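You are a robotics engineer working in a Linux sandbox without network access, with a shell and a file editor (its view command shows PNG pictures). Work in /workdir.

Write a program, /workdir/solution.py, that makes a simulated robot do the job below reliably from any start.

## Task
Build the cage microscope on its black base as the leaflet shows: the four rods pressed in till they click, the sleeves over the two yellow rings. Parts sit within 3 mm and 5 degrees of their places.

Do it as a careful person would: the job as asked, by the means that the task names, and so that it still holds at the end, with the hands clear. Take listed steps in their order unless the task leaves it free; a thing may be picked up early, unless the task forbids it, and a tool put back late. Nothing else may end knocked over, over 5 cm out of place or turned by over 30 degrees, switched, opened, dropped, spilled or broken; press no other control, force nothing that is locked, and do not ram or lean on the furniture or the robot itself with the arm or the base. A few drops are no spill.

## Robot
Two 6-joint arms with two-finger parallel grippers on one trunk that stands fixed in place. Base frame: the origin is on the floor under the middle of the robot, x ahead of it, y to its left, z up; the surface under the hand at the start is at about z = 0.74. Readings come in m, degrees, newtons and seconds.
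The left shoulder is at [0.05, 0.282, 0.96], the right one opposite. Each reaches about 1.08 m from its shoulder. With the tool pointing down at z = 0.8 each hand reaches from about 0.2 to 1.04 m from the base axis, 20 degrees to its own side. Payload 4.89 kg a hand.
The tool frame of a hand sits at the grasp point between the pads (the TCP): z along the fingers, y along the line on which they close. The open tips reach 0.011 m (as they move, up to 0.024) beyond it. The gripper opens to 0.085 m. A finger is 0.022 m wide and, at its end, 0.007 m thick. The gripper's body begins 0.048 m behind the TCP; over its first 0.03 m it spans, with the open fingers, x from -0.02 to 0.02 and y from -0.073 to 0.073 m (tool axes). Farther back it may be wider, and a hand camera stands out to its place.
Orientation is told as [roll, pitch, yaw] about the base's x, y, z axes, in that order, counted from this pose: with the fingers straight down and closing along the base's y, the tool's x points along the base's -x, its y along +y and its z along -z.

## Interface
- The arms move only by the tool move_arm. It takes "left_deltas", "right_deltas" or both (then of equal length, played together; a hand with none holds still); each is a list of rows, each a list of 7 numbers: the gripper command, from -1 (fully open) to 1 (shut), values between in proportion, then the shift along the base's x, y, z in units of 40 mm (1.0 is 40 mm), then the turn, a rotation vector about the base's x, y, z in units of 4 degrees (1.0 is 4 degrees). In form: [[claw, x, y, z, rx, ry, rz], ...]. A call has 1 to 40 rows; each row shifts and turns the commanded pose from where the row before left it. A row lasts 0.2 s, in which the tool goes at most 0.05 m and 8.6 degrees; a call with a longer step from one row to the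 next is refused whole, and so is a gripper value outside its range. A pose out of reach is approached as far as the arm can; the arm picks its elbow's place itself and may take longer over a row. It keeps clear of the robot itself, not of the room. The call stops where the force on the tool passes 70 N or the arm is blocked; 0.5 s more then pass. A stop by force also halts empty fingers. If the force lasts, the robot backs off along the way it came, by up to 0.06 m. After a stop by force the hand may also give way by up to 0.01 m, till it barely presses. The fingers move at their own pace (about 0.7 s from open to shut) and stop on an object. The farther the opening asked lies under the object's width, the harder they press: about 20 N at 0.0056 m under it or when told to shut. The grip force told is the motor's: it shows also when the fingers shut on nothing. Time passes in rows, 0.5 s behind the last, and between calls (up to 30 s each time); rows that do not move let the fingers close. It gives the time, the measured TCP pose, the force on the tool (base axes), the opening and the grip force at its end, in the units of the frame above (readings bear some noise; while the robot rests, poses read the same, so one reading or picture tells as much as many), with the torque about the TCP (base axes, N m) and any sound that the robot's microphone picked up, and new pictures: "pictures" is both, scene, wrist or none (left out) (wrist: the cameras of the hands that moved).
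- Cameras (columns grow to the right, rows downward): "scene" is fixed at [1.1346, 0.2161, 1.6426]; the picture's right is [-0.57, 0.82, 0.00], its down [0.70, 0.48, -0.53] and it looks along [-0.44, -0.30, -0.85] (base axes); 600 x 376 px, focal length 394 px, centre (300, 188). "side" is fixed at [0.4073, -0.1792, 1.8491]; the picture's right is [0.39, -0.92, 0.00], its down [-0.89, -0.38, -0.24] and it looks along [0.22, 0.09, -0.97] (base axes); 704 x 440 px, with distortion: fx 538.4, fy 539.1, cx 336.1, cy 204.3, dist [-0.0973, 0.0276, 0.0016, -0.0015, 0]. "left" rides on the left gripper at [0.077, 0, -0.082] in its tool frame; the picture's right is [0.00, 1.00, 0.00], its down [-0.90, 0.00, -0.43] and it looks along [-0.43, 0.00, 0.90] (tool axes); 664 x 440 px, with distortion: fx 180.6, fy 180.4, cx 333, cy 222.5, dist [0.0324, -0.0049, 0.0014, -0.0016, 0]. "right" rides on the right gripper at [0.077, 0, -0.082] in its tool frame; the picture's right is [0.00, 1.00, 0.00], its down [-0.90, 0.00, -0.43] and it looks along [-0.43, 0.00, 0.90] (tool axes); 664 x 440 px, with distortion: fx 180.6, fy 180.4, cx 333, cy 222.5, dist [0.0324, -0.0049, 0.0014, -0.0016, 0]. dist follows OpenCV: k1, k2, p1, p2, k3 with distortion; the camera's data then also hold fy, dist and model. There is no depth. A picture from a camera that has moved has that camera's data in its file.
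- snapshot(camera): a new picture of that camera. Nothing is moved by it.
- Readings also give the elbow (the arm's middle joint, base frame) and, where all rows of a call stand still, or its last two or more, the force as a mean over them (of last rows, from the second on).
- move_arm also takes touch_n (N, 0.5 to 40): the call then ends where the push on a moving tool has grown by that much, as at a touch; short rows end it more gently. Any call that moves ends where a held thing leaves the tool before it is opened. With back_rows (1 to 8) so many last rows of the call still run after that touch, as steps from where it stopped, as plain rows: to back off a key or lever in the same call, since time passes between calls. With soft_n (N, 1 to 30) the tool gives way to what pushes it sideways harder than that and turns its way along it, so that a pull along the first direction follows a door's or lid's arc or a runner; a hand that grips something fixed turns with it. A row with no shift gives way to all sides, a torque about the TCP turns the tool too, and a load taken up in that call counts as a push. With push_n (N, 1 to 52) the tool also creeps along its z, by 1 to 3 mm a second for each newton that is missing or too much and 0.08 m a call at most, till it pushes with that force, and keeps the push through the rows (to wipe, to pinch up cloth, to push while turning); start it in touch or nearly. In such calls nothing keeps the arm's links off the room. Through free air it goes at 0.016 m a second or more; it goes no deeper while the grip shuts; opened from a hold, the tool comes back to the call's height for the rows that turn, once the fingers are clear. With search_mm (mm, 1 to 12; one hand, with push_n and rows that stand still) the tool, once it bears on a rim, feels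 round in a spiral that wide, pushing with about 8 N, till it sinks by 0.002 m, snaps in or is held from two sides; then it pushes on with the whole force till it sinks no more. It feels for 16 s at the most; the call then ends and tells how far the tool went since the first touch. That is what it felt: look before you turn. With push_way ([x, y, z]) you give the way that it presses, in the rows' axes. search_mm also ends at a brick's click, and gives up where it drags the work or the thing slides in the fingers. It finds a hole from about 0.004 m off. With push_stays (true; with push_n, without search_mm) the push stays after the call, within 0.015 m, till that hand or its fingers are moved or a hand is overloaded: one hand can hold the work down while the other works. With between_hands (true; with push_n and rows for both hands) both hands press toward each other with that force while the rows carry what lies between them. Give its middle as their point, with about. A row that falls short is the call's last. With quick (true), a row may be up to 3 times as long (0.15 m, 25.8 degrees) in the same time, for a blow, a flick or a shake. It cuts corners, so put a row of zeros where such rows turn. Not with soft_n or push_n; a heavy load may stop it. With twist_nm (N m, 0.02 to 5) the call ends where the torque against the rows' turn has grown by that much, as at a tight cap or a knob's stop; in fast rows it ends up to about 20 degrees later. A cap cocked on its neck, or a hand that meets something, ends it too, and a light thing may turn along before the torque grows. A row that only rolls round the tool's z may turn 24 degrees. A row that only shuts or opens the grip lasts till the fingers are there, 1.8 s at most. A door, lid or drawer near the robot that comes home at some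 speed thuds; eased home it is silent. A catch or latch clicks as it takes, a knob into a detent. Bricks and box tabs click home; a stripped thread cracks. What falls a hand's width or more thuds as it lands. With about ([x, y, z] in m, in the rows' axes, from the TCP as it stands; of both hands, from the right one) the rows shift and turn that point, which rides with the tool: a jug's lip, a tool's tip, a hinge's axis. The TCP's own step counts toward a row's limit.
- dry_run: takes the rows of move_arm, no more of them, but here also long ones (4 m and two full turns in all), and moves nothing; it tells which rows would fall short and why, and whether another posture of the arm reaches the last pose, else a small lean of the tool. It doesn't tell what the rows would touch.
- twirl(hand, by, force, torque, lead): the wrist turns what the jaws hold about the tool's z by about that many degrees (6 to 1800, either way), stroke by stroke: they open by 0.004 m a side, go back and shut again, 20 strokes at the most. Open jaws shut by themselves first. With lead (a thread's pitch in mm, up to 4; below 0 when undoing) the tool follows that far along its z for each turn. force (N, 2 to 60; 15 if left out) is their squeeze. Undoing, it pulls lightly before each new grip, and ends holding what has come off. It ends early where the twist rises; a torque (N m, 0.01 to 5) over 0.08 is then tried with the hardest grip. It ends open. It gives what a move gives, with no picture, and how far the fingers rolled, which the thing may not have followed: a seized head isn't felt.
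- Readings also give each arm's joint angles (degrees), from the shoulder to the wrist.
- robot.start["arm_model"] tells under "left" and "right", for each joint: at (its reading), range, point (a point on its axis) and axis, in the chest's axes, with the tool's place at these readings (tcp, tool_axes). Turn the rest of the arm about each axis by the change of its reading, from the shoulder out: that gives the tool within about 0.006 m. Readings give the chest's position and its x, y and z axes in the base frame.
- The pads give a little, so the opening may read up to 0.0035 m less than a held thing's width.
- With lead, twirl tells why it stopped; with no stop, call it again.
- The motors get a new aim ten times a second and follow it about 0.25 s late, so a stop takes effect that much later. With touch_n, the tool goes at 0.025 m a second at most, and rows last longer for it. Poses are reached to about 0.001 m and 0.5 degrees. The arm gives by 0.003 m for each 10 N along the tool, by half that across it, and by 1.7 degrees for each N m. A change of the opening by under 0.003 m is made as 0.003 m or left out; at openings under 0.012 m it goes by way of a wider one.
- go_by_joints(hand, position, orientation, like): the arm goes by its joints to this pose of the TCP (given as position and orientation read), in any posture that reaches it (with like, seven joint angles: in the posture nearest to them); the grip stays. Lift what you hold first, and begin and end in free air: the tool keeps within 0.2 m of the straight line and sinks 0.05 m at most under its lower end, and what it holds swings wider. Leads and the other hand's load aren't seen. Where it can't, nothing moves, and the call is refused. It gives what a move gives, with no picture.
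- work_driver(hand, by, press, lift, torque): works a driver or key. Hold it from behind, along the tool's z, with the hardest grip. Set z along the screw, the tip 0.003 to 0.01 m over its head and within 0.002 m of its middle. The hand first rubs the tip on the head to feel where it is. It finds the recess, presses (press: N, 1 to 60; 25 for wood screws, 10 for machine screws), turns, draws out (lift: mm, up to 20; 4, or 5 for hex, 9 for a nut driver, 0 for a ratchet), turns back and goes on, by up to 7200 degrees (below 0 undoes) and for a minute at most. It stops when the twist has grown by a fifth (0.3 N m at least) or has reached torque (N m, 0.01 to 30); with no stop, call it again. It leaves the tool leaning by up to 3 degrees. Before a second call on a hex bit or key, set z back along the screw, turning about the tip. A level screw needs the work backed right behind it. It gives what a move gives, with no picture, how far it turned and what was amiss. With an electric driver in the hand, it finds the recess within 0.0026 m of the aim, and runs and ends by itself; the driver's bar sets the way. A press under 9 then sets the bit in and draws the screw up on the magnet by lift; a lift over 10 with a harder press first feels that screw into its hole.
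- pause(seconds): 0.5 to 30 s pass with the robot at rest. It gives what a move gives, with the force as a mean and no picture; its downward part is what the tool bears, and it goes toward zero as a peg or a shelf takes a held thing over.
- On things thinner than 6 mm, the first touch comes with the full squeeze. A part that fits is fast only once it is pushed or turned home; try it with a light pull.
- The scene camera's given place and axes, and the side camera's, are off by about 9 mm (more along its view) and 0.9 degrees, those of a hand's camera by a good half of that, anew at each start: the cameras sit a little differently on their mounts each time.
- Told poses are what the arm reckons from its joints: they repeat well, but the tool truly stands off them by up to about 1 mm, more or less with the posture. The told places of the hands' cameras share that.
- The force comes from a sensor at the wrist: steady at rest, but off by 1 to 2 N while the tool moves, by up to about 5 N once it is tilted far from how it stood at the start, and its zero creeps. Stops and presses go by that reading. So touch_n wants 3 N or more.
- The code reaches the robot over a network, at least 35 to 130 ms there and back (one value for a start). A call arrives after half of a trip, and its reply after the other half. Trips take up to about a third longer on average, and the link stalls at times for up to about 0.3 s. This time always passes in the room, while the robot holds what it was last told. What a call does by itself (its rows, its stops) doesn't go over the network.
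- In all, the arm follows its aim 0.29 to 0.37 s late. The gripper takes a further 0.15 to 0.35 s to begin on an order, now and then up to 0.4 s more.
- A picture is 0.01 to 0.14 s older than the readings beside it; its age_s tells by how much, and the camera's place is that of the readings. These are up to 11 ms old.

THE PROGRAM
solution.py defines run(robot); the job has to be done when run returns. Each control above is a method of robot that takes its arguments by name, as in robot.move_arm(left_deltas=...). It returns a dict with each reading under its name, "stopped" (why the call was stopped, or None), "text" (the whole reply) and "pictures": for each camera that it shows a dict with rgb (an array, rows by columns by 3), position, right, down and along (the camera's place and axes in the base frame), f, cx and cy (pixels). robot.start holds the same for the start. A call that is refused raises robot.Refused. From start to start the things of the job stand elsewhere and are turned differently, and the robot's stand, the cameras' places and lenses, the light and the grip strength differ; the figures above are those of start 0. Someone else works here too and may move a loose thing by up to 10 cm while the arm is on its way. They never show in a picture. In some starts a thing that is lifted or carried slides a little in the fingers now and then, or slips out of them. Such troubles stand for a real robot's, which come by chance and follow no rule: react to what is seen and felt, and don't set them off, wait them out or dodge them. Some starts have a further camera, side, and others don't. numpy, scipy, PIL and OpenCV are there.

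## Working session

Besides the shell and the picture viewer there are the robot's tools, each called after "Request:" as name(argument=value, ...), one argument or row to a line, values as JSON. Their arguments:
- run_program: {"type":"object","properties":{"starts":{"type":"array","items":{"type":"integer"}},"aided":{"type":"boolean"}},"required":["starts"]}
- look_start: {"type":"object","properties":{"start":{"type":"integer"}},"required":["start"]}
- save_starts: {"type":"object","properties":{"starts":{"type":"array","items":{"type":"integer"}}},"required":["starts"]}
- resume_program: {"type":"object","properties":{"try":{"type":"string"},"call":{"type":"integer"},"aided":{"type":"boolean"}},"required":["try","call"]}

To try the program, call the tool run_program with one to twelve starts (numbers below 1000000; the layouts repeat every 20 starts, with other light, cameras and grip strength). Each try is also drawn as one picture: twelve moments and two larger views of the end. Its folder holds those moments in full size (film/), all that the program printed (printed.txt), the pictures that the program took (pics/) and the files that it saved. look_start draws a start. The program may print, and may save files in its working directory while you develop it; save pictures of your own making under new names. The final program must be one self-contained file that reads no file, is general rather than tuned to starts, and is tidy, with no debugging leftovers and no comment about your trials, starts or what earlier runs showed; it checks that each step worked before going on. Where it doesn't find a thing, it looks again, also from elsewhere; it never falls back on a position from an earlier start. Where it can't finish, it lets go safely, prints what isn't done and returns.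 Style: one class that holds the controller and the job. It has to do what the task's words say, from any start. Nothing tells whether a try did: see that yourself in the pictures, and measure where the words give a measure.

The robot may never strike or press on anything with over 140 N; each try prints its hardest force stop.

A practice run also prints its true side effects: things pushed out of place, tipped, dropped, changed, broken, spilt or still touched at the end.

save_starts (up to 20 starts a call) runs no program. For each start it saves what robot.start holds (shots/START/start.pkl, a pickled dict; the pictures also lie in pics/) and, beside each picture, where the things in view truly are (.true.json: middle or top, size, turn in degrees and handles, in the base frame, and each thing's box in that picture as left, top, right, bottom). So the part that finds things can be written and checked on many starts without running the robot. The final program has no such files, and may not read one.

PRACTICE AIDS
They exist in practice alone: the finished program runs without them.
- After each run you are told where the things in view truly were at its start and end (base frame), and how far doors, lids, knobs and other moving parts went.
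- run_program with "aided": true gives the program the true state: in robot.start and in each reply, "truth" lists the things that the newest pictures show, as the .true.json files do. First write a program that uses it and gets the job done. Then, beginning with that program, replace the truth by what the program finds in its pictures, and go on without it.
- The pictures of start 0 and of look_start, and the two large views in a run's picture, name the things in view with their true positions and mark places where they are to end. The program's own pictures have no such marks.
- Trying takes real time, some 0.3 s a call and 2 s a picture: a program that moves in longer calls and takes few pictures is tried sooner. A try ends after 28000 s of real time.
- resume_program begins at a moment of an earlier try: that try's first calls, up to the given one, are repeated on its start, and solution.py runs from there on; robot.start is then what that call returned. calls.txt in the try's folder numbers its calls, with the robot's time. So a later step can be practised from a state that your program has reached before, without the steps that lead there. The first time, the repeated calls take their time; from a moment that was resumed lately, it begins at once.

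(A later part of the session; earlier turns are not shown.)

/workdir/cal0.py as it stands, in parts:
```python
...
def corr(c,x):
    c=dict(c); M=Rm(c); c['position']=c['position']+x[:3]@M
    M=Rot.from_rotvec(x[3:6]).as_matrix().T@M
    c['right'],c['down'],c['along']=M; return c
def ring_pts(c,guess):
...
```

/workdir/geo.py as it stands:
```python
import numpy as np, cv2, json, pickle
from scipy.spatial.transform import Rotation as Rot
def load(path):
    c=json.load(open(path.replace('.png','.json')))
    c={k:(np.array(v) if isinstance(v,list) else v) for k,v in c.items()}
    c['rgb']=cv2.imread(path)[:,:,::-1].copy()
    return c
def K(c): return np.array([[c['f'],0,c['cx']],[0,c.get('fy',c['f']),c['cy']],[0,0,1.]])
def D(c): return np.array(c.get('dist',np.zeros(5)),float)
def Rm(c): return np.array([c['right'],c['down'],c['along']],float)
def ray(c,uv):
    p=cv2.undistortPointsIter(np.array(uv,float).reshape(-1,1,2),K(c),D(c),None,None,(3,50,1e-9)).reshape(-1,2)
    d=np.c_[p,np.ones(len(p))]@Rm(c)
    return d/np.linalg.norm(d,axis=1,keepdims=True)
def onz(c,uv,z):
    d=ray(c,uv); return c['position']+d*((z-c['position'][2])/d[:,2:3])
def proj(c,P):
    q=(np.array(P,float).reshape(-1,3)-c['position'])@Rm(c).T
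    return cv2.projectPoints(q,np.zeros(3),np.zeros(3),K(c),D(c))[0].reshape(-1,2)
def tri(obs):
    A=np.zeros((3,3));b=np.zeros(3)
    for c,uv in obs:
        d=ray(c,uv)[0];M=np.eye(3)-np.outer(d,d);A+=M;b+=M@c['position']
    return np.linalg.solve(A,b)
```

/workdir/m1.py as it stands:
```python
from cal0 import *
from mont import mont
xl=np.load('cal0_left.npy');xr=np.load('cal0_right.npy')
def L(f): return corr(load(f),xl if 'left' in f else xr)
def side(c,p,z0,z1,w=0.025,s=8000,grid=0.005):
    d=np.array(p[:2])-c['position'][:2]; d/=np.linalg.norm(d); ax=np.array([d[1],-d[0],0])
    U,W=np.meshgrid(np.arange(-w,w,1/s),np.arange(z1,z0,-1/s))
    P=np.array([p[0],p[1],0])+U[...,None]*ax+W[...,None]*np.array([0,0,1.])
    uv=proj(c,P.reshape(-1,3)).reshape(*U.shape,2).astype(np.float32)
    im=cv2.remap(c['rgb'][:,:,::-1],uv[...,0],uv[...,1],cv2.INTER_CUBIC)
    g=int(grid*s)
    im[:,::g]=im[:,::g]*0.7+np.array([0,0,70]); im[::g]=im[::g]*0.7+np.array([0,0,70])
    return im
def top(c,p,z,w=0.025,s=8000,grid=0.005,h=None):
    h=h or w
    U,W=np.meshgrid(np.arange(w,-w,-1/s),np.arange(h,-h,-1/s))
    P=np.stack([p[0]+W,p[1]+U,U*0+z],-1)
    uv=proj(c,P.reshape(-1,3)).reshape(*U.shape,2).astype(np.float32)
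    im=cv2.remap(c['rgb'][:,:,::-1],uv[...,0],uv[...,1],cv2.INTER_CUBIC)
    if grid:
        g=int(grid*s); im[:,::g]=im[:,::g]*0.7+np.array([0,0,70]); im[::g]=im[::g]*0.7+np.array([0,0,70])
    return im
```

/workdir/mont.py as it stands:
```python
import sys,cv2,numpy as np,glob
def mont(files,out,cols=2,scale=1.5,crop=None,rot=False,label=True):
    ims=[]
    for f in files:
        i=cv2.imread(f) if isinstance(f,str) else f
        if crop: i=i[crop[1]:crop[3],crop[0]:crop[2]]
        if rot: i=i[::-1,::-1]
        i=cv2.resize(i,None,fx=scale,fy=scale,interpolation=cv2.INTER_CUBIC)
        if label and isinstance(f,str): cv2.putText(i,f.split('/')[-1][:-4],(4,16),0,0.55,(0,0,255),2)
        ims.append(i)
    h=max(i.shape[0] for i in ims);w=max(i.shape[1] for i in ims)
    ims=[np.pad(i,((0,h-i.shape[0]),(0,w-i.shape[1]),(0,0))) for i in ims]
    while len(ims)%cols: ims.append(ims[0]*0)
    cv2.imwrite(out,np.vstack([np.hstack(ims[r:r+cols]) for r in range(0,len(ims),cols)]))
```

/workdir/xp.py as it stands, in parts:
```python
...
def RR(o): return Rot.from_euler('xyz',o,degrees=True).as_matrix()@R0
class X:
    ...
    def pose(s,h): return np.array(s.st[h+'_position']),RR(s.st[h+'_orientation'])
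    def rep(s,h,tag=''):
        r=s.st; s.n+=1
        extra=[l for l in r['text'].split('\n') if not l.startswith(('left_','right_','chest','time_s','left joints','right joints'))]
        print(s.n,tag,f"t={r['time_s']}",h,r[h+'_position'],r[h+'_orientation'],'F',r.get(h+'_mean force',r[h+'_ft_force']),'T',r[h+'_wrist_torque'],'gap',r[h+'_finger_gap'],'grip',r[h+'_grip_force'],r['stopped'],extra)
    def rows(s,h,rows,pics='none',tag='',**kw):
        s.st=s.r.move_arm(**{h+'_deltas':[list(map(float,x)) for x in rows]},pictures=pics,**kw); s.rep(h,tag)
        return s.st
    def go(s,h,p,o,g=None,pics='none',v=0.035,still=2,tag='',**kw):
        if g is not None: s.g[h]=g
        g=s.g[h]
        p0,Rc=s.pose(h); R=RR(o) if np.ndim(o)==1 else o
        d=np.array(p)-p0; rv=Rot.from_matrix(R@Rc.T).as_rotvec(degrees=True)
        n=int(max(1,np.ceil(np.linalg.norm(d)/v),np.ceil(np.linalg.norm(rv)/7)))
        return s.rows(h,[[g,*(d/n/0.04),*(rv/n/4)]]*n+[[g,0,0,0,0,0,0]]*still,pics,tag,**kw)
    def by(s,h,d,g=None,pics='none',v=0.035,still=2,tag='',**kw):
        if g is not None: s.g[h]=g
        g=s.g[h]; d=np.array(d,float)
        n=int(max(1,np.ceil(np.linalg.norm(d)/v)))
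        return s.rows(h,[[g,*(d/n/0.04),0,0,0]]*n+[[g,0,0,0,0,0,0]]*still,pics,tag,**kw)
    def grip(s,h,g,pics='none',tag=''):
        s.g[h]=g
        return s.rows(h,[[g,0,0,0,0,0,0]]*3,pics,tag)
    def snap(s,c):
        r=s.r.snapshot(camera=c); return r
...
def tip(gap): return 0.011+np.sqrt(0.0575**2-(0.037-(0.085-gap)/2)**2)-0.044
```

View /workdir/v/b.png

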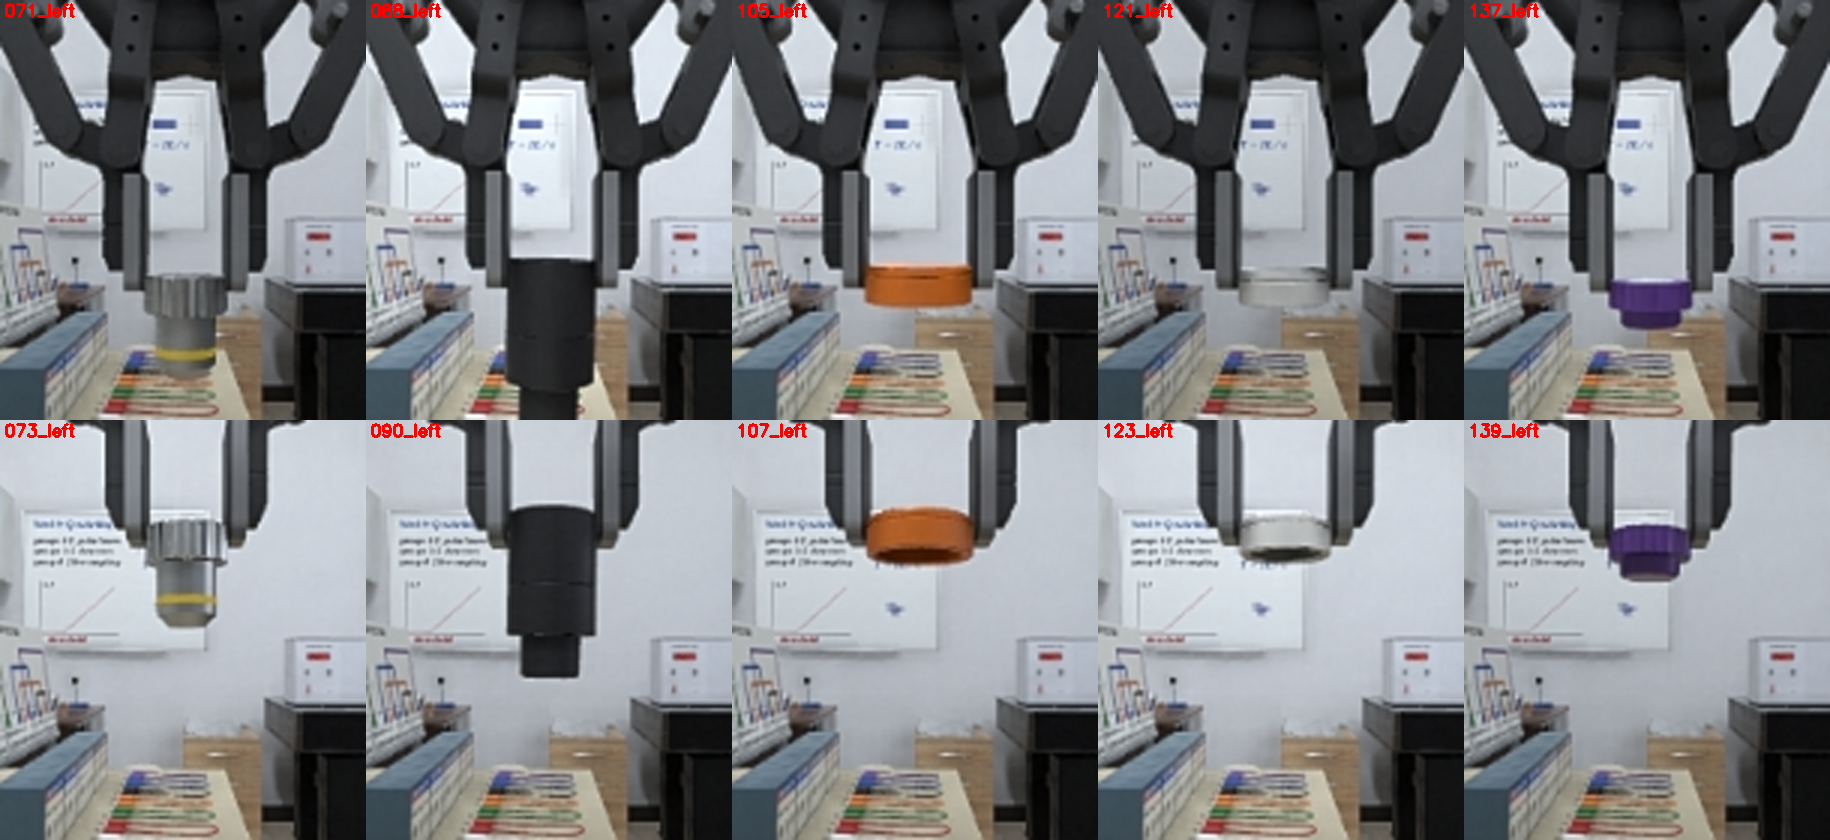

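```bash
cd /workdir; sed -n '40p' runs/004_start13/printed.txt | cut -c150-600; cat > cal1.py <<'EOF'
from cal0 import *
import sys
def calib(cs,B):
    obs=[]
    for c in cs:
        im=c['rgb'].astype(float); Y=np.minimum(im[...,0],im[...,1])-im[...,2]
        o=[];a=np.linspace(0,6.28,24); circ=0.0083*np.c_[np.cos(a),np.sin(a),0*a]
        G=np.array([[B[0]+.02,B[1]-.02,.76],[B[0]-.02,B[1]+.02,.76]])
        g=np.arange(-.018,.0181,.001); dd=np.stack(np.meshgrid(g,g,[0]),-1).reshape(-1,3)
        P=dd[:,None,:]+(G[:,None]+circ).reshape(-1,3)[None]
        sc=map_coordinates(Y,proj(c,P.reshape(-1,3)).T[::-1],order=1).reshape(len(dd),-1).mean(1)
        for g in G: o.append(ring_pts(c,g+dd[sc.argmax()])[0])
        obs.append(o)
    def res(x,per=False):
        out=[]
        for c,o in zip(cs,obs):
            cc=corr(c,x[:6])
            for k,sg in enumerate((1,-1)):
                ctr=x[6:8]+sg*0.02*2**.5*np.array([np.cos(x[9]-np.pi/4),np.sin(x[9]-np.pi/4)])
                q=onz(cc,o[k],x[8]); d=q[:,:2]-ctr
                out.append(d.mean(0)*1e3 if per else (np.linalg.norm(d,axis=1)-x[10])*1e3)
        return np.concatenate(out)
    r=least_squares(res,np.r_[np.zeros(6),B[0],B[1],0.76,0,0.0085],x_scale=1e-3)
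    cov=np.linalg.inv(r.jac.T@r.jac)*np.mean(r.fun**2)*18
    print('cam mm/mrad',r.x[:6]*1e3,r.x[6:],'rms',np.sqrt(np.mean(r.fun**2))); print('sd',np.sqrt(np.diag(cov))*1e3)
    print(res(r.x,True).reshape(-1,4).round(2))
    return r.x
if __name__=='__main__':
  for hand in ('right','left'):
    cs=[load(f) for f in sorted(glob.glob(f'runs/004_start13/pics/*{hand}.png'))[1:10]]
    np.save(f'cal13_{hand}.npy',calib(cs,[0.611,-0.018])[:6])
EOF
python3 cal1.py; python3 -c "
import m1
from m1 import *
m1.xl=np.load('cal13_left.npy')
d='runs/004_start13/pics/'
ims=[side(L(d+f'{k:03d}_left.png'),[0.5,0.0],z-0.06,z+0.01,0.022,9000) for k,z in ((71,1.0),(90,1.06),(105,1.0),(121,1.0),(137,1.0))]
mont(ims,'v/a.png',5,1)
ims=[top(L(d+f'0{k}_left.png'),[0.602,0.28],z,0.02,4000,0.005,0.09) for z in (0.878,0.777) for k in (35,36,38,39)]
mont(ims,'v/b.png',8,1)
"
```

```text
nd): the force on the tool changed by as much as was asked; the commanded pose now lies on the row's line, as far along as the tool got ["stopped in row 20 (right hand): the force on the tool changed by as much as was asked; the commanded pose now lies on the row's line, as far along as the tool got"]
cam mm/mrad [ 2.5809  3.5231 -1.57   -9.3833 -7.1934 -3.6294] [ 0.615  -0.0202  0.761   0.0004  0.0082] rms 0.1273323430915169
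sd [0.1694 0.3295 0.1689 1.6043 0.8182 0.5148 0.045  0.0439 0.1747 1.1942 0.0217]
[[ 0.04 -0.1  -0.03 -0.08]
 [-0.03 -0.06 -0.15  0.12]
 [-0.1   0.12 -0.16  0.04]
 [ 0.08  0.19  0.24  0.11]
 [-0.12 -0.06 -0.05 -0.12]
 [ 0.09  0.04  0.02  0.07]
 [ 0.1  -0.05  0.08  0.04]
 [-0.11  0.14 -0.05  0.09]
 [ 0.19 -0.22  0.   -0.12]]
cam mm/mrad [ 1.1598  1.8441 -4.8325 -5.1078 -8.3101 -9.4697] [ 0.6153 -0.02    0.7619 -0.0018  0.0083] rms 0.10645825960430158
sd [0.1436 0.2795 0.1422 1.3457 0.689  0.429  0.0378 0.0368 0.1462 1.0006 0.0182]
[[-0.   -0.14 -0.1  -0.09]
 [-0.09 -0.06 -0.17  0.1 ]
 [ 0.09 -0.01 -0.03 -0.02]
 [ 0.02 -0.06 -0.02 -0.01]
 [ 0.09 -0.05  0.08 -0.08]
 [-0.08  0.21 -0.12  0.1 ]
 [ 0.21 -0.02  0.17  0.05]
 [-0.02  0.13 -0.07  0.02]
 [ 0.2  -0.16 -0.01  0.03]]
```

View /workdir/v/a.png

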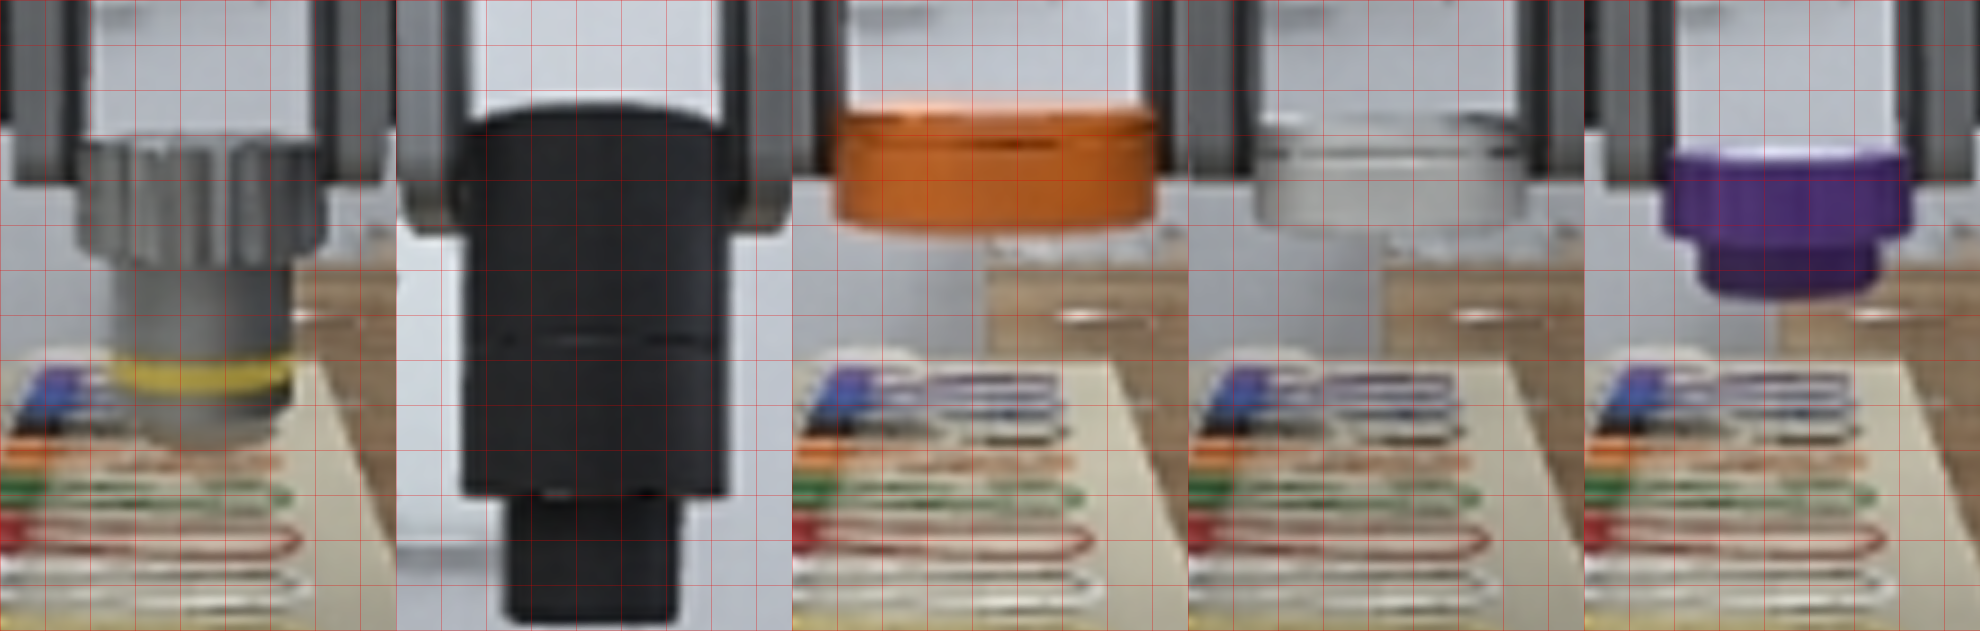

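View /workdir/v/b.png

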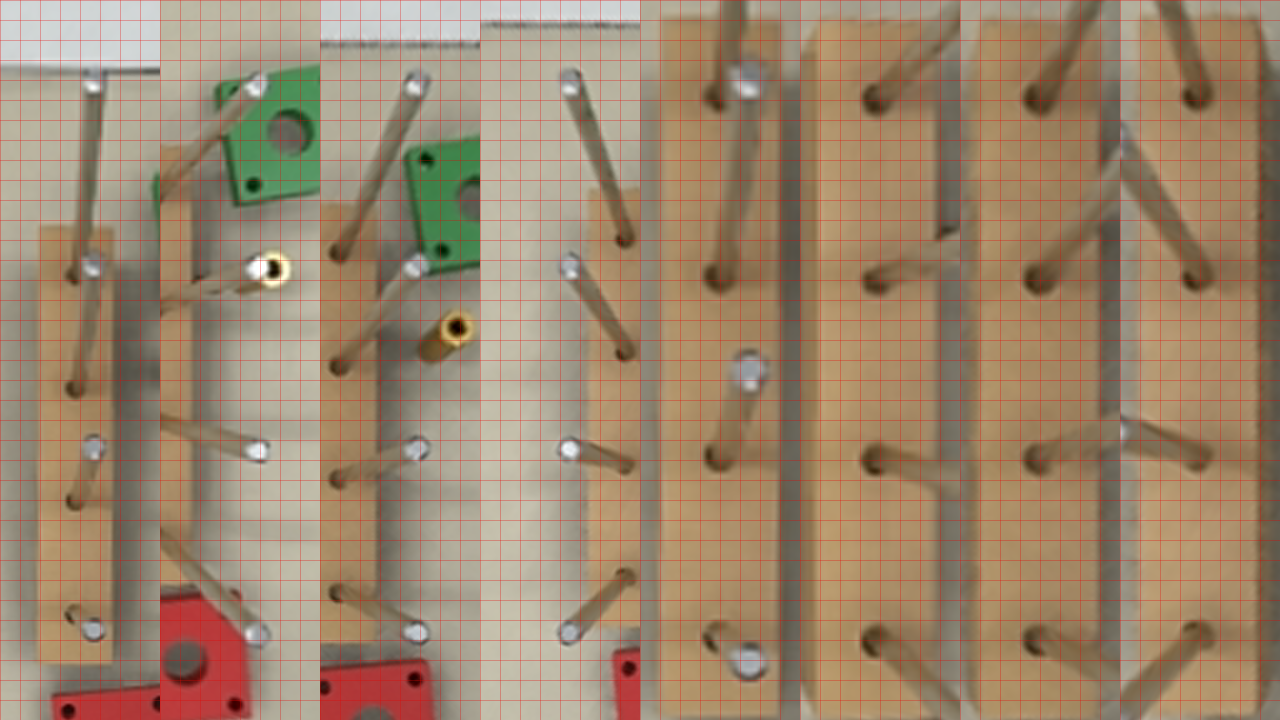

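```bash
cd /workdir; python3 - <<'EOF'
s=open('xp.py').read()
s=s.replace("; s.n=0\n","; s.n=0\n        s.c={h:s.pose(h) for h in('left','right')}\n")
s=s.replace("""s.rep(h,tag)
""","""s.rep(h,tag)
        p,R=s.c[h]; a=np.array(rows,float)
        for r in a: R=Rot.from_rotvec(r[4:]*4,degrees=True).as_matrix()@R
        q=p+a[:,1:4].sum(0)*0.04; m=s.pose(h)[0]
        if s.st['stopped'] and np.linalg.norm(q-p)>0:
            d=(q-p)/np.linalg.norm(q-p); q=p+d*((m-p)@d)
        if 'push_n' in kw or 'soft_n' in kw or 'out of reach' in s.st['text']: q,R=s.pose(h)
        s.c[h]=(q,R)
""")
s=s.replace("p0,Rc=s.pose(h); R=RR(o)","p0,Rc=s.c[h]; R=RR(o)")
s=s.replace(",r['stopped'],extra)",",[e[:260] for e in extra] or '')")
open('xp.py','w').write(s)
EOF
cat > solution.py <<'EOF'
import sys; sys.path.insert(0,'/workdir')
from xp import *
def run(robot):
    x=X(robot)
    B=np.array([0.615,-0.020,0.76])
    x.go('left',[0.50,0.35,1.05],[0,0,0])
    h='right'
    x.go(h,[0.55,-0.30,0.85],[0,0,0],g=G(0.036))
    rng=np.random.default_rng(0)
    for step in (0.0002,0.0005,0.001,0.003):
        for k in range(6):
            a=rng.uniform(0,6.28); x.by(h,[step*np.cos(a),step*np.sin(a),0],still=1); print('   err',step,(x.pose(h)[0]-x.c[h][0])*1e3)
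    for k in range(6):
        x.by(h,[0,0,-0.002],still=1); print('   err z',(x.pose(h)[0]-x.c[h][0])*1e3)
    for k in range(3):
        x.by(h,[0,0,-0.004],v=0.0005,still=1); print('   err z slow',(x.pose(h)[0]-x.c[h][0])*1e3)
    for k in range(3):
        x.by(h,[0,0,-0.004],v=0.001,still=1,touch_n=3); print('   err z touch',(x.pose(h)[0]-x.c[h][0])*1e3)
    def truth(name):
        r=x.snap('side'); return np.array([t for t in r['truth'] if t['name']==name][0]['centre'])
    for name,p,d,zt,zrim,off in (('lamp puck',[0.714,-0.252],0.024,0.758,0.02,0.0012),('opal diffuser',[0.443,-0.139],0.031,0.744,0.034,0.001)):
        z=zt+tip(d)
        x.go(h,[*p,0.86],[0,0,0],g=G(d+0.012))
        x.go(h,[*p,z+0.03],[0,0,0],pics='wrist')
        p=[t for t in x.st['truth'] if t['name']==name][0]['centre'][:2]; print(p)
        x.go(h,[*p,z+0.03],[0,0,0])
        x.go(h,[*p,z],[0,0,0])
        x.grip(h,1,tag=name)
        x.go(h,[*p,0.86],[0,0,0])
        x.go(h,[B[0]+off,B[1],0.86],[0,0,0])
        x.go(h,[B[0]+off,B[1],z+zrim+0.004],[0,0,0],pics='wrist')
        x.by(h,[0,0,-0.02],v=0.001,touch_n=3,still=0)
        x.by(h,[0,0,0],still=3,push_n=10,search_mm=3,pics='wrist',tag='search')
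        x.by(h,[0,0,0],still=3)
        x.grip(h,G(d+0.01))
        x.go(h,[B[0],B[1],0.86],[0,0,0],pics='wrist')
    x.go(h,[0.5,-0.35,1.0],[0,0,0])
    h='left'
    for k,(dx,dy) in enumerate(((0.02,-0.02),(-0.02,-0.02),(0.02,0.02),(-0.02,0.02))):
        p=[0.6048+(k-1.5)*0.045,0.2805]
        z=0.86+tip(0.006)
        x.go(h,[*p,0.93],[0,0,0],g=G(0.025),pics='wrist')
        x.go(h,[*p,z],[0,0,0])
        x.grip(h,1,tag='rod')
        x.go(h,[*p,z+0.05],[0,0,0],v=0.015,pics='wrist')
        q=B[:2]+[dx,dy]
        x.go(h,[*p,1.04],[0,0,0])
        x.go(h,[*q,1.04],[0,0,0])
        x.go(h,[*q,z+0.024],[0,0,0],pics='wrist')
        x.by(h,[0,0,-0.02],v=0.001,touch_n=3,still=0)
        x.by(h,[0,0,0],still=3,push_n=[10,20,30,45][k],search_mm=3,pics='wrist',tag='search')
        x.by(h,[0,0,0],still=3)
        if k<2:
            for j in range(8): x.by(h,[0,0,-0.002],still=2)
        x.grip(h,G(0.02))
        x.go(h,[*q,0.93],[0,0,0],pics='wrist')
EOF
```

```text
(no output)
```

Request:
run_program(
  starts=[13],
  aided=true,
)

```text
start 13: the program ran to its end; ended at 300 s after 129 calls; force stops 0; side effects: none; picture: runs/005_start13/film.png
truly, at the start (base frame, m): lamp puck middle [0.714, -0.252, 0.753], turned 116.0 degrees; opal diffuser middle [0.443, -0.139, 0.745], turned -21.0 degrees; short cage sleeve middle [0.57, -0.114, 0.752], turned 134.0 degrees; short cage sleeve middle [0.534, -0.126, 0.752], turned 160.0 degrees; green cage plate middle [0.702, 0.215, 0.745], turned -170.0 degrees; short cage sleeve middle [0.592, 0.15, 0.752], turned 150.0 degrees; short cage sleeve middle [0.588, 0.113, 0.752], turned -60.0 degrees; red cage plate middle [0.47, 0.261, 0.745], turned 95.0 degrees; long cage sleeve middle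 [0.639, 0.232, 0.757], turned 72.0 degrees; long cage sleeve middle [0.474, 0.099, 0.757], turned -3.0 degrees; blue cage plate middle [0.688, 0.122, 0.745], turned 42.0 degrees; specimen cell middle [0.49, -0.042, 0.747], turned -21.0 degrees; cage objective middle [0.453, -0.33, 0.756], turned -78.0 degrees; draw tube middle [0.718, -0.101, 0.767], turned -170.0 degrees; cage eyepiece middle [0.475, 0.023, 0.76], turned -170.0 degrees; eyepiece cover middle [0.501, -0.209, 0.746], turned -7.0 degrees
truly, at the end (base frame, m): lamp puck middle [0.614, -0.02, 0.765], turned 116.0 degrees; opal diffuser middle [0.615, -0.02, 0.779], turned -12.0 degrees; short cage sleeve middle [0.57, -0.114, 0.752], turned 134.0 degrees; short cage sleeve middle [0.534, -0.126, 0.752], turned 160.0 degrees; green cage plate middle [0.702, 0.215, 0.745], turned -170.0 degrees; short cage sleeve middle [0.592, 0.15, 0.752], turned 150.0 degrees; short cage sleeve middle [0.588, 0.113, 0.752], turned -60.0 degrees; red cage plate middle [0.47, 0.261, 0.745], turned 95.0 degrees; long cage sleeve middle [0.639, 0.232, 0.757], turned 72.0 degrees; long cage sleeve middle [0.474, 0.099, 0.757], turned -3.0 degrees; blue cage plate middle [0.688, 0.122, 0.745], turned 42.0 degrees; specimen cell middle [0.49, -0.042, 0.747], turned -21.0 degrees; cage objective middle [0.453, -0.33, 0.756], turned -78.0 degrees; draw tube middle [0.718, -0.101, 0.767], turned -170.0 degrees; cage eyepiece middle [0.475, 0.023, 0.76], turned -170.0 degrees; eyepiece cover middle [0.501, -0.209, 0.746], turned -7.0 degrees
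ed in row 13 (left hand): the force on the tool changed by as much as was asked; the commanded pose now lies on the row's line, as far along as the tool got"]
114 search t=254.5 left [0.6379, -0.0002, 0.8928] [0.3, -0.2, 0.1] F [-0.23, 0.43, 7.28] T [0.05, -0.02, 0.0] gap 0.0059 grip 26.1 ['the left tool went since the first touch: [0.0023, 0.0, -0.0023]']
115  t=256.0 left [0.6378, -0.0002, 0.8928] [0.3, -0.2, 0.0] F [-0.28, 0.69, 7.95] T [0.05, 0.01, -0.01] gap 0.0059 grip 26.3 
116  t=258.1 left [0.638, -0.0002, 0.8928] [0.3, -0.1, 0.0] F [-0.37, 0.13, -0.18] T [0.0, -0.04, -0.01] gap 0.0199 grip 0.0 
117  t=259.6 left [0.6349, 0.0008, 0.926] [-0.1, 0.4, 0.5] F [-0.71, 0.12, -0.35] T [-0.04, -0.09, -0.02] gap 0.0199 grip 0.0 
118  t=262.5 left [0.6713, 0.2815, 0.9261] [0.1, 0.4, 0.5] F [-0.24, 0.66, -0.25] T [-0.04, -0.05, -0.01] gap 0.0248 grip 0.1 
119  t=264.0 left [0.6718, 0.2813, 0.8808] [0.1, 0.3, 0.5] F [-0.15, 0.37, -0.38] T [-0.09, -0.04, 0.0] gap 0.0248 grip 0.0 
120 rod t=265.7 left [0.6718, 0.2812, 0.8808] [0.1, 0.3, 0.5] F [-0.39, 0.36, -0.02] T [-0.09, -0.06, 0.01] gap 0.0059 grip 26.0 
121  t=267.5 left [0.6712, 0.2813, 0.9305] [0.1, 0.3, 0.5] F [-0.38, 0.47, -0.62] T [-0.1, -0.02, -0.03] gap 0.0059 grip 26.3 
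122  t=269.4 left [0.6715, 0.2811, 1.0366] [0.1, 0.4, 0.5] F [-0.46, 0.41, -0.3] T [-0.07, -0.05, -0.02] gap 0.0059 grip 25.9 
123  t=272.3 left [0.594, 0.0005, 1.0365] [0.1, 0.2, 0.5] F [-0.25, -0.14, -0.57] T [-0.03, -0.04, -0.01] gap 0.0059 grip 25.8 
124  t=274.2 left [0.5942, 0.0003, 0.905] [0.1, 0.2, 0.5] F [0.23, 0.35, -1.24] T [-0.1, 0.01, -0.01] gap 0.0059 grip 25.9 
125  t=277.4 left [0.5943, 0.0001, 0.8948] [0.1, 0.2, 0.5] F [-0.3, 0.5, 0.5] T [-0.05, -0.05, 0.0] gap 0.0059 grip 26.1 ["stopped in row 13 (left hand): the force on the tool changed by as much as was asked; the commanded pose now lies on the row's line, as far along as the tool got"]
126 search t=294.6 left [0.594, 0.0023, 0.8927] [-0.4, 0.1, -0.1] F [-0.21, 0.6, 7.19] T [-0.2, 0.04, 0.01] gap 0.0059 grip 26.5 ['the left tool went since the first touch: [-0.0005, 0.0024, -0.0022]']
127  t=296.1 left [0.594, 0.0024, 0.8927] [-0.4, 0.1, -0.1] F [-0.54, -1.24, 6.03] T [-0.21, 0.01, -0.01] gap 0.0059 grip 26.4 
128  t=298.2 left [0.5939, 0.0024, 0.8927] [-0.4, 0.1, -0.1] F [-0.26, 0.03, -0.58] T [-0.02, -0.08, -0.01] gap 0.0199 grip 0.0 
129  t=299.7 left [0.5953, 0.0008, 0.9266] [0.2, 0.0, 0.5] F [-0.54, 0.36, -0.57] T [-0.04, -0.08, -0.03] gap 0.0199 grip 0.0
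```

```bash
cd /workdir; f=$(ls -d runs/* | tail -1); grep "err" $f/printed.txt | paste - - - ; grep -v err $f/printed.txt | tail -n +39 | sed 's/ T \[[^]]*\]//; s/(left hand): the force on the tool.*//; s/(right hand): the force on the tool.*//' | cut -c1-420 | grep -vE "0\.(86|85|93|92)[0-9]*\] .*grip 0|1\.0[34][0-9]*\]"
```

```text
   err 0.0002 [-0.3693  0.4514 -0.5   ]	   err 0.0002 [-0.3447  0.2529 -0.5   ]	   err 0.0002 [-0.5381  0.202  -0.5   ]
   err 0.0002 [ 0.163  -0.3187 -0.5   ]	   err 0.0002 [ 0.186  -0.0341 -0.5   ]	   err 0.0002 [ 0.0157  0.0706 -0.5   ]
   err 0.0005 [ 0.4082  0.3803 -0.5   ]	   err 0.0005 [ 0.3736 -0.0239 -0.6   ]	   err 0.0005 [ 0.8551  0.1106 -0.6   ]
   err 0.0005 [ 0.3967  0.3103 -0.6   ]	   err 0.0005 [-0.3031 -0.2314 -0.4   ]	   err 0.0005 [ 0.097 -0.64  -0.6  ]
   err 0.001 [-0.5257  0.2425 -0.5   ]	   err 0.001 [-0.3035 -0.1668 -0.4   ]	   err 0.001 [ 0.3263 -0.0753 -0.3   ]
   err 0.001 [ 0.1755 -0.1679 -0.2   ]	   err 0.001 [ 0.2249  0.3915 -0.4   ]	   err 0.001 [ 0.0916 -0.0526 -0.5   ]
   err 0.003 [ 0.5107  0.3917 -0.4   ]	   err 0.003 [ 0.0618 -0.2125 -0.6   ]	   err 0.003 [-0.2909 -0.4433 -0.5   ]
   err 0.003 [ 0.2774  0.2458 -0.2   ]	   err 0.003 [ 0.318   0.0773 -0.4   ]	   err 0.003 [ 0.2289 -0.3309 -0.1   ]
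   err z [ 0.2289 -0.3309 -0.4   ]	   err z [ 0.4289 -0.1309 -0.4   ]	   err z [ 0.2289 -0.3309 -0.4   ]
   err z [ 0.2289 -0.0309 -0.3   ]	   err z [ 0.4289 -0.0309 -0.3   ]	   err z [ 0.3289 -0.1309 -0.4   ]
   err z slow [ 0.5289 -0.2309  0.    ]	   err z slow [ 0.5289 -0.1309  0.5   ]	   err z slow [0.2289 0.0691 0.4   ]
   err z touch [ 0.7289 -0.1309  0.2   ]	   err z touch [ 0.5289  0.0691 -0.1   ]	   err z touch [ 0.6289 -0.0309 -0.3   ]
40  t=53.2 right [0.7142, -0.2515, 0.8121] [0.0, 0.1, 0.0] F [0.49, 0.66, -0.19] gap 0.036 grip 0.0 
[0.714, -0.252]
41  t=54.4 right [0.7142, -0.2514, 0.8121] [0.0, 0.1, 0.0] F [0.29, 0.51, 0.23] gap 0.036 grip 0.0 
42  t=55.7 right [0.714, -0.2515, 0.7821] [0.0, 0.1, 0.0] F [0.5, 0.15, -0.39] gap 0.036 grip 0.0 
43 lamp puck t=57.4 right [0.714, -0.2515, 0.7822] [0.1, 0.1, 0.0] F [0.14, 0.16, -0.15] gap 0.0241 grip 27.8 
44  t=59.0 right [0.7138, -0.2519, 0.8609] [0.0, 0.1, 0.0] F [-0.08, 0.5, -0.92] gap 0.0241 grip 28.0 
45  t=61.7 right [0.6165, -0.0195, 0.8603] [0.1, 0.1, 0.0] F [0.17, 0.56, -0.92] gap 0.0241 grip 27.9 
46  t=63.2 right [0.6166, -0.0198, 0.8067] [0.1, 0.1, 0.0] F [0.59, 0.32, -1.07] gap 0.0241 grip 28.2 
47  t=65.2 right [0.6167, -0.0197, 0.8022] [0.0, 0.1, 0.0] F [0.8, 0.4, 0.8] gap 0.0241 grip 28.4 ["stopped in row 7 
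48 search t=73.9 right [0.6091, -0.0203, 0.7936] [-0.2, 0.2, -0.6] F [-2.27, -0.55, 7.0] gap 0.0241 grip 27.9 ['the right tool went since the first touch: [-0.0075, -0.0007, -0.0087]', 'stopped in row 4 (right hand): it sank and bears again, or is held from two sides; the commanded pose is now the measured one']
49  t=75.4 right [0.6091, -0.0203, 0.7936] [-0.3, 0.2, -0.6] F [0.52, 0.38, 0.09] gap 0.0241 grip 27.4 
50  t=76.9 right [0.6091, -0.0203, 0.7936] [-0.3, 0.2, -0.6] F [0.35, 0.36, -0.11] gap 0.0343 grip 0.0 
53  t=82.1 right [0.4431, -0.1388, 0.7972] [-0.2, 0.1, -0.1] F [0.52, 0.47, -0.56] gap 0.0437 grip 0.0 
[0.443, -0.139]
54  t=83.4 right [0.4431, -0.1388, 0.7973] [-0.2, 0.1, -0.1] F [0.22, 0.27, -0.2] gap 0.0437 grip 0.0 
55  t=84.7 right [0.443, -0.1386, 0.767] [-0.2, 0.1, -0.1] F [0.87, 0.37, -0.27] gap 0.0437 grip 0.0 
56 opal diffuser t=86.3 right [0.443, -0.1386, 0.7672] [-0.2, 0.1, -0.1] F [0.45, 0.18, 0.2] gap 0.0304 grip 27.1 
57  t=88.0 right [0.4427, -0.139, 0.8602] [-0.2, 0.1, -0.1] F [-0.11, 0.13, -0.41] gap 0.0304 grip 27.8 
58  t=90.3 right [0.6157, -0.0199, 0.8596] [-0.2, 0.1, -0.1] F [0.71, 0.17, -0.41] gap 0.0304 grip 28.2 
59  t=91.8 right [0.6161, -0.0199, 0.8053] [-0.2, 0.1, -0.1] F [0.47, 0.14, 0.02] gap 0.0304 grip 28.1 
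60  t=93.0 right [0.6163, -0.0198, 0.8047] [-0.2, 0.1, -0.1] F [-0.2, 0.0, 0.6] gap 0.0304 grip 28.1 ["stopped in row 3 
61 search t=110.3 right [0.6154, -0.0192, 0.7977] [-0.1, -0.1, 0.7] F [1.25, 0.03, 7.77] gap 0.0301 grip 28.5 ['the right tool went since the first touch: [-0.0009, 0.0007, -0.0066]']
62  t=111.8 right [0.6154, -0.0192, 0.7977] [-0.1, -0.1, 0.7] F [5.81, -2.51, 7.31] gap 0.0301 grip 27.5 
63  t=113.9 right [0.6154, -0.0192, 0.7977] [-0.1, -0.2, 0.7] F [0.58, -0.02, -0.3] gap 0.0413 grip 0.1 
65  t=118.7 right [0.4967, -0.3485, 0.9955] [0.0, 0.5, -1.0] F [0.01, 0.18, -0.44] gap 0.0413 grip 0.1 
67  t=122.3 left [0.5369, 0.2803, 0.8839] [0.4, 0.1, -0.1] F [-0.31, 0.17, -0.69] gap 0.0248 grip 0.0 
68 rod t=124.2 left [0.5368, 0.2803, 0.8839] [0.4, 0.1, -0.1] F [-0.6, 0.21, -0.3] gap 0.0059 grip 26.6 
69  t=126.1 left [0.5371, 0.2801, 0.934] [0.4, 0.0, -0.1] F [-0.55, -0.16, -0.96] gap 0.0059 grip 25.9 
72  t=132.9 left [0.6355, -0.04, 0.9076] [0.3, -0.1, -0.1] F [0.26, -0.24, -1.35] gap 0.0059 grip 26.2 
73  t=136.1 left [0.6357, -0.0402, 0.8979] [0.4, -0.1, -0.1] F [-0.3, -0.2, 0.0] gap 0.0059 grip 26.2 ["stopped in row 13 
74 search t=153.3 left [0.6385, -0.0402, 0.8956] [0.2, -0.2, -0.6] F [-0.26, 0.4, 7.06] gap 0.0059 grip 26.8 ['the left tool went since the first touch: [0.0025, 0.0002, -0.0025]']
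75  t=154.8 left [0.6385, -0.0402, 0.8956] [0.2, -0.2, -0.7] F [-0.7, 0.79, 6.48] gap 0.0059 grip 26.5 
76  t=156.1 left [0.6388, -0.0404, 0.8955] [0.3, -0.1, -0.2] F [-0.66, 0.85, 8.65] gap 0.0059 grip 25.9 
77  t=157.4 left [0.6388, -0.0405, 0.8955] [0.2, -0.2, -0.3] F [-0.62, 0.97, 12.37] gap 0.0059 grip 26.3 
78  t=158.6 left [0.6392, -0.0404, 0.8929] [0.3, -0.2, -0.3] F [-0.04, 0.96, 12.89] gap 0.0059 grip 26.1 
79  t=159.9 left [0.6392, -0.0403, 0.8912] [0.3, -0.2, -0.2] F [0.02, 0.81, 13.27] gap 0.0059 grip 26.4 
80  t=161.2 left [0.6392, -0.0406, 0.8898] [0.3, -0.2, -0.2] F [0.32, 1.07, 13.5] gap 0.0059 grip 26.4 
81  t=162.5 left [0.6395, -0.0406, 0.8874] [0.3, -0.2, -0.2] F [0.31, 1.1, 13.93] gap 0.0059 grip 25.7 
82  t=163.7 left [0.6392, -0.0404, 0.8852] [0.2, -0.3, -0.2] F [0.69, 0.93, 13.88] gap 0.0059 grip 25.9 
83  t=165.0 left [0.6392, -0.0403, 0.8833] [0.2, -0.2, -0.3] F [0.39, 1.06, 13.85] gap 0.0059 grip 26.1 
84  t=167.1 left [0.6391, -0.0402, 0.8833] [0.3, -0.2, -0.2] F [-0.37, 0.33, -0.13] gap 0.0199 grip 0.1 
87  t=173.2 left [0.5818, 0.2799, 0.8807] [0.2, 0.3, 0.3] F [-0.05, 0.47, -0.34] gap 0.0248 grip 0.1 
88 rod t=174.8 left [0.5818, 0.2799, 0.8807] [0.2, 0.3, 0.3] F [-0.2, 0.68, -0.08] gap 0.0059 grip 26.3 
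89  t=176.7 left [0.5812, 0.2799, 0.9313] [0.2, 0.3, 0.3] F [-0.73, 0.15, -0.55] gap 0.0059 grip 25.7 
92  t=183.5 left [0.5942, -0.0396, 0.9051] [0.1, 0.2, 0.2] F [-0.29, -0.27, -0.78] gap 0.0059 grip 26.0 
93  t=186.8 left [0.5951, -0.0401, 0.8947] [0.1, 0.2, 0.2] F [-0.5, 0.1, -0.1] gap 0.0059 grip 26.4 ["stopped in row 14 
94 search t=204.1 left [0.5954, -0.0384, 0.8928] [-0.2, 0.2, -0.2] F [-0.34, 0.49, 7.34] gap 0.0059 grip 26.6 ['the left tool went since the first touch: [0.0001, 0.002, -0.0021]']
95  t=205.6 left [0.5956, -0.0385, 0.8928] [-0.2, 0.3, -0.3] F [-0.27, -1.68, 5.26] gap 0.0059 grip 26.4 
96  t=206.8 left [0.5959, -0.0385, 0.8927] [-0.2, -0.1, 0.2] F [-0.14, -1.35, 9.67] gap 0.0059 grip 26.3 
97  t=208.1 left [0.5959, -0.0386, 0.8927] [-0.2, -0.1, 0.2] F [-0.22, -1.17, 13.74] gap 0.0059 grip 26.4 
98  t=209.4 left [0.5964, -0.0387, 0.8909] [-0.2, -0.1, 0.2] F [-0.41, -0.91, 14.76] gap 0.0059 grip 26.3 
99  t=210.7 left [0.5967, -0.0386, 0.889] [-0.2, -0.1, 0.2] F [-0.29, -1.08, 15.33] gap 0.0059 grip 26.5 
100  t=211.9 left [0.5969, -0.039, 0.8868] [-0.2, -0.1, 0.2] F [-0.25, -0.93, 14.71] gap 0.0059 grip 26.9 
101  t=213.2 left [0.5969, -0.0387, 0.8851] [-0.2, -0.1, 0.2] F [-0.21, -0.87, 15.07] gap 0.0059 grip 26.2 
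102  t=214.5 left [0.5966, -0.0388, 0.8834] [-0.2, -0.3, 0.2] F [0.19, -0.72, 16.09] gap 0.0059 grip 26.1 
103  t=215.8 left [0.5963, -0.0386, 0.8821] [-0.2, -0.2, 0.2] F [-0.03, -0.84, 16.04] gap 0.0059 grip 26.7 
104  t=217.8 left [0.5962, -0.0385, 0.8821] [-0.2, -0.2, 0.2] F [-0.65, 0.47, -0.15] gap 0.0199 grip 0.1 
107  t=223.9 left [0.6272, 0.2808, 0.881] [0.2, 0.0, 0.6] F [-0.22, 0.26, -0.51] gap 0.0248 grip 0.1 
108 rod t=225.5 left [0.6271, 0.2808, 0.8811] [0.2, 0.0, 0.6] F [-0.3, 0.16, -0.33] gap 0.0059 grip 26.2 
109  t=227.4 left [0.6268, 0.2809, 0.931] [0.2, 0.0, 0.6] F [-0.65, 0.29, -0.68] gap 0.0059 grip 26.2 
112  t=234.0 left [0.6353, -0.0, 0.9045] [0.2, 0.0, 0.6] F [-0.25, -0.09, -1.11] gap 0.0059 grip 26.0 
113  t=237.3 left [0.6353, -0.0001, 0.8951] [0.2, 0.0, 0.6] F [-0.1, 0.3, 0.0] gap 0.0059 grip 26.5 ["stopped in row 13 
114 search t=254.5 left [0.6379, -0.0002, 0.8928] [0.3, -0.2, 0.1] F [-0.23, 0.43, 7.28] gap 0.0059 grip 26.1 ['the left tool went since the first touch: [0.0023, 0.0, -0.0023]']
115  t=256.0 left [0.6378, -0.0002, 0.8928] [0.3, -0.2, 0.0] F [-0.28, 0.69, 7.95] gap 0.0059 grip 26.3 
116  t=258.1 left [0.638, -0.0002, 0.8928] [0.3, -0.1, 0.0] F [-0.37, 0.13, -0.18] gap 0.0199 grip 0.0 
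119  t=264.0 left [0.6718, 0.2813, 0.8808] [0.1, 0.3, 0.5] F [-0.15, 0.37, -0.38] gap 0.0248 grip 0.0 
120 rod t=265.7 left [0.6718, 0.2812, 0.8808] [0.1, 0.3, 0.5] F [-0.39, 0.36, -0.02] gap 0.0059 grip 26.0 
121  t=267.5 left [0.6712, 0.2813, 0.9305] [0.1, 0.3, 0.5] F [-0.38, 0.47, -0.62] gap 0.0059 grip 26.3 
124  t=274.2 left [0.5942, 0.0003, 0.905] [0.1, 0.2, 0.5] F [0.23, 0.35, -1.24] gap 0.0059 grip 25.9 
125  t=277.4 left [0.5943, 0.0001, 0.8948] [0.1, 0.2, 0.5] F [-0.3, 0.5, 0.5] gap 0.0059 grip 26.1 ["stopped in row 13 
126 search t=294.6 left [0.594, 0.0023, 0.8927] [-0.4, 0.1, -0.1] F [-0.21, 0.6, 7.19] gap 0.0059 grip 26.5 ['the left tool went since the first touch: [-0.0005, 0.0024, -0.0022]']
127  t=296.1 left [0.594, 0.0024, 0.8927] [-0.4, 0.1, -0.1] F [-0.54, -1.24, 6.03] gap 0.0059 grip 26.4 
128  t=298.2 left [0.5939, 0.0024, 0.8927] [-0.4, 0.1, -0.1] F [-0.26, 0.03, -0.58] gap 0.0199 grip 0.0 
```

```bash
cd /workdir; python3 -c "
from mont import *
f=sorted(glob.glob('runs/005_start13/pics/*right.png'))
g=sorted(glob.glob('runs/005_start13/pics/*left.png'))
mont(f[2:5]+f[6:9]+g[2:6]+g[7:11]+g[-3:],'v/b.png',6,2,(252,120,414,320),rot=True)
"
```

```text
(no output)
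```

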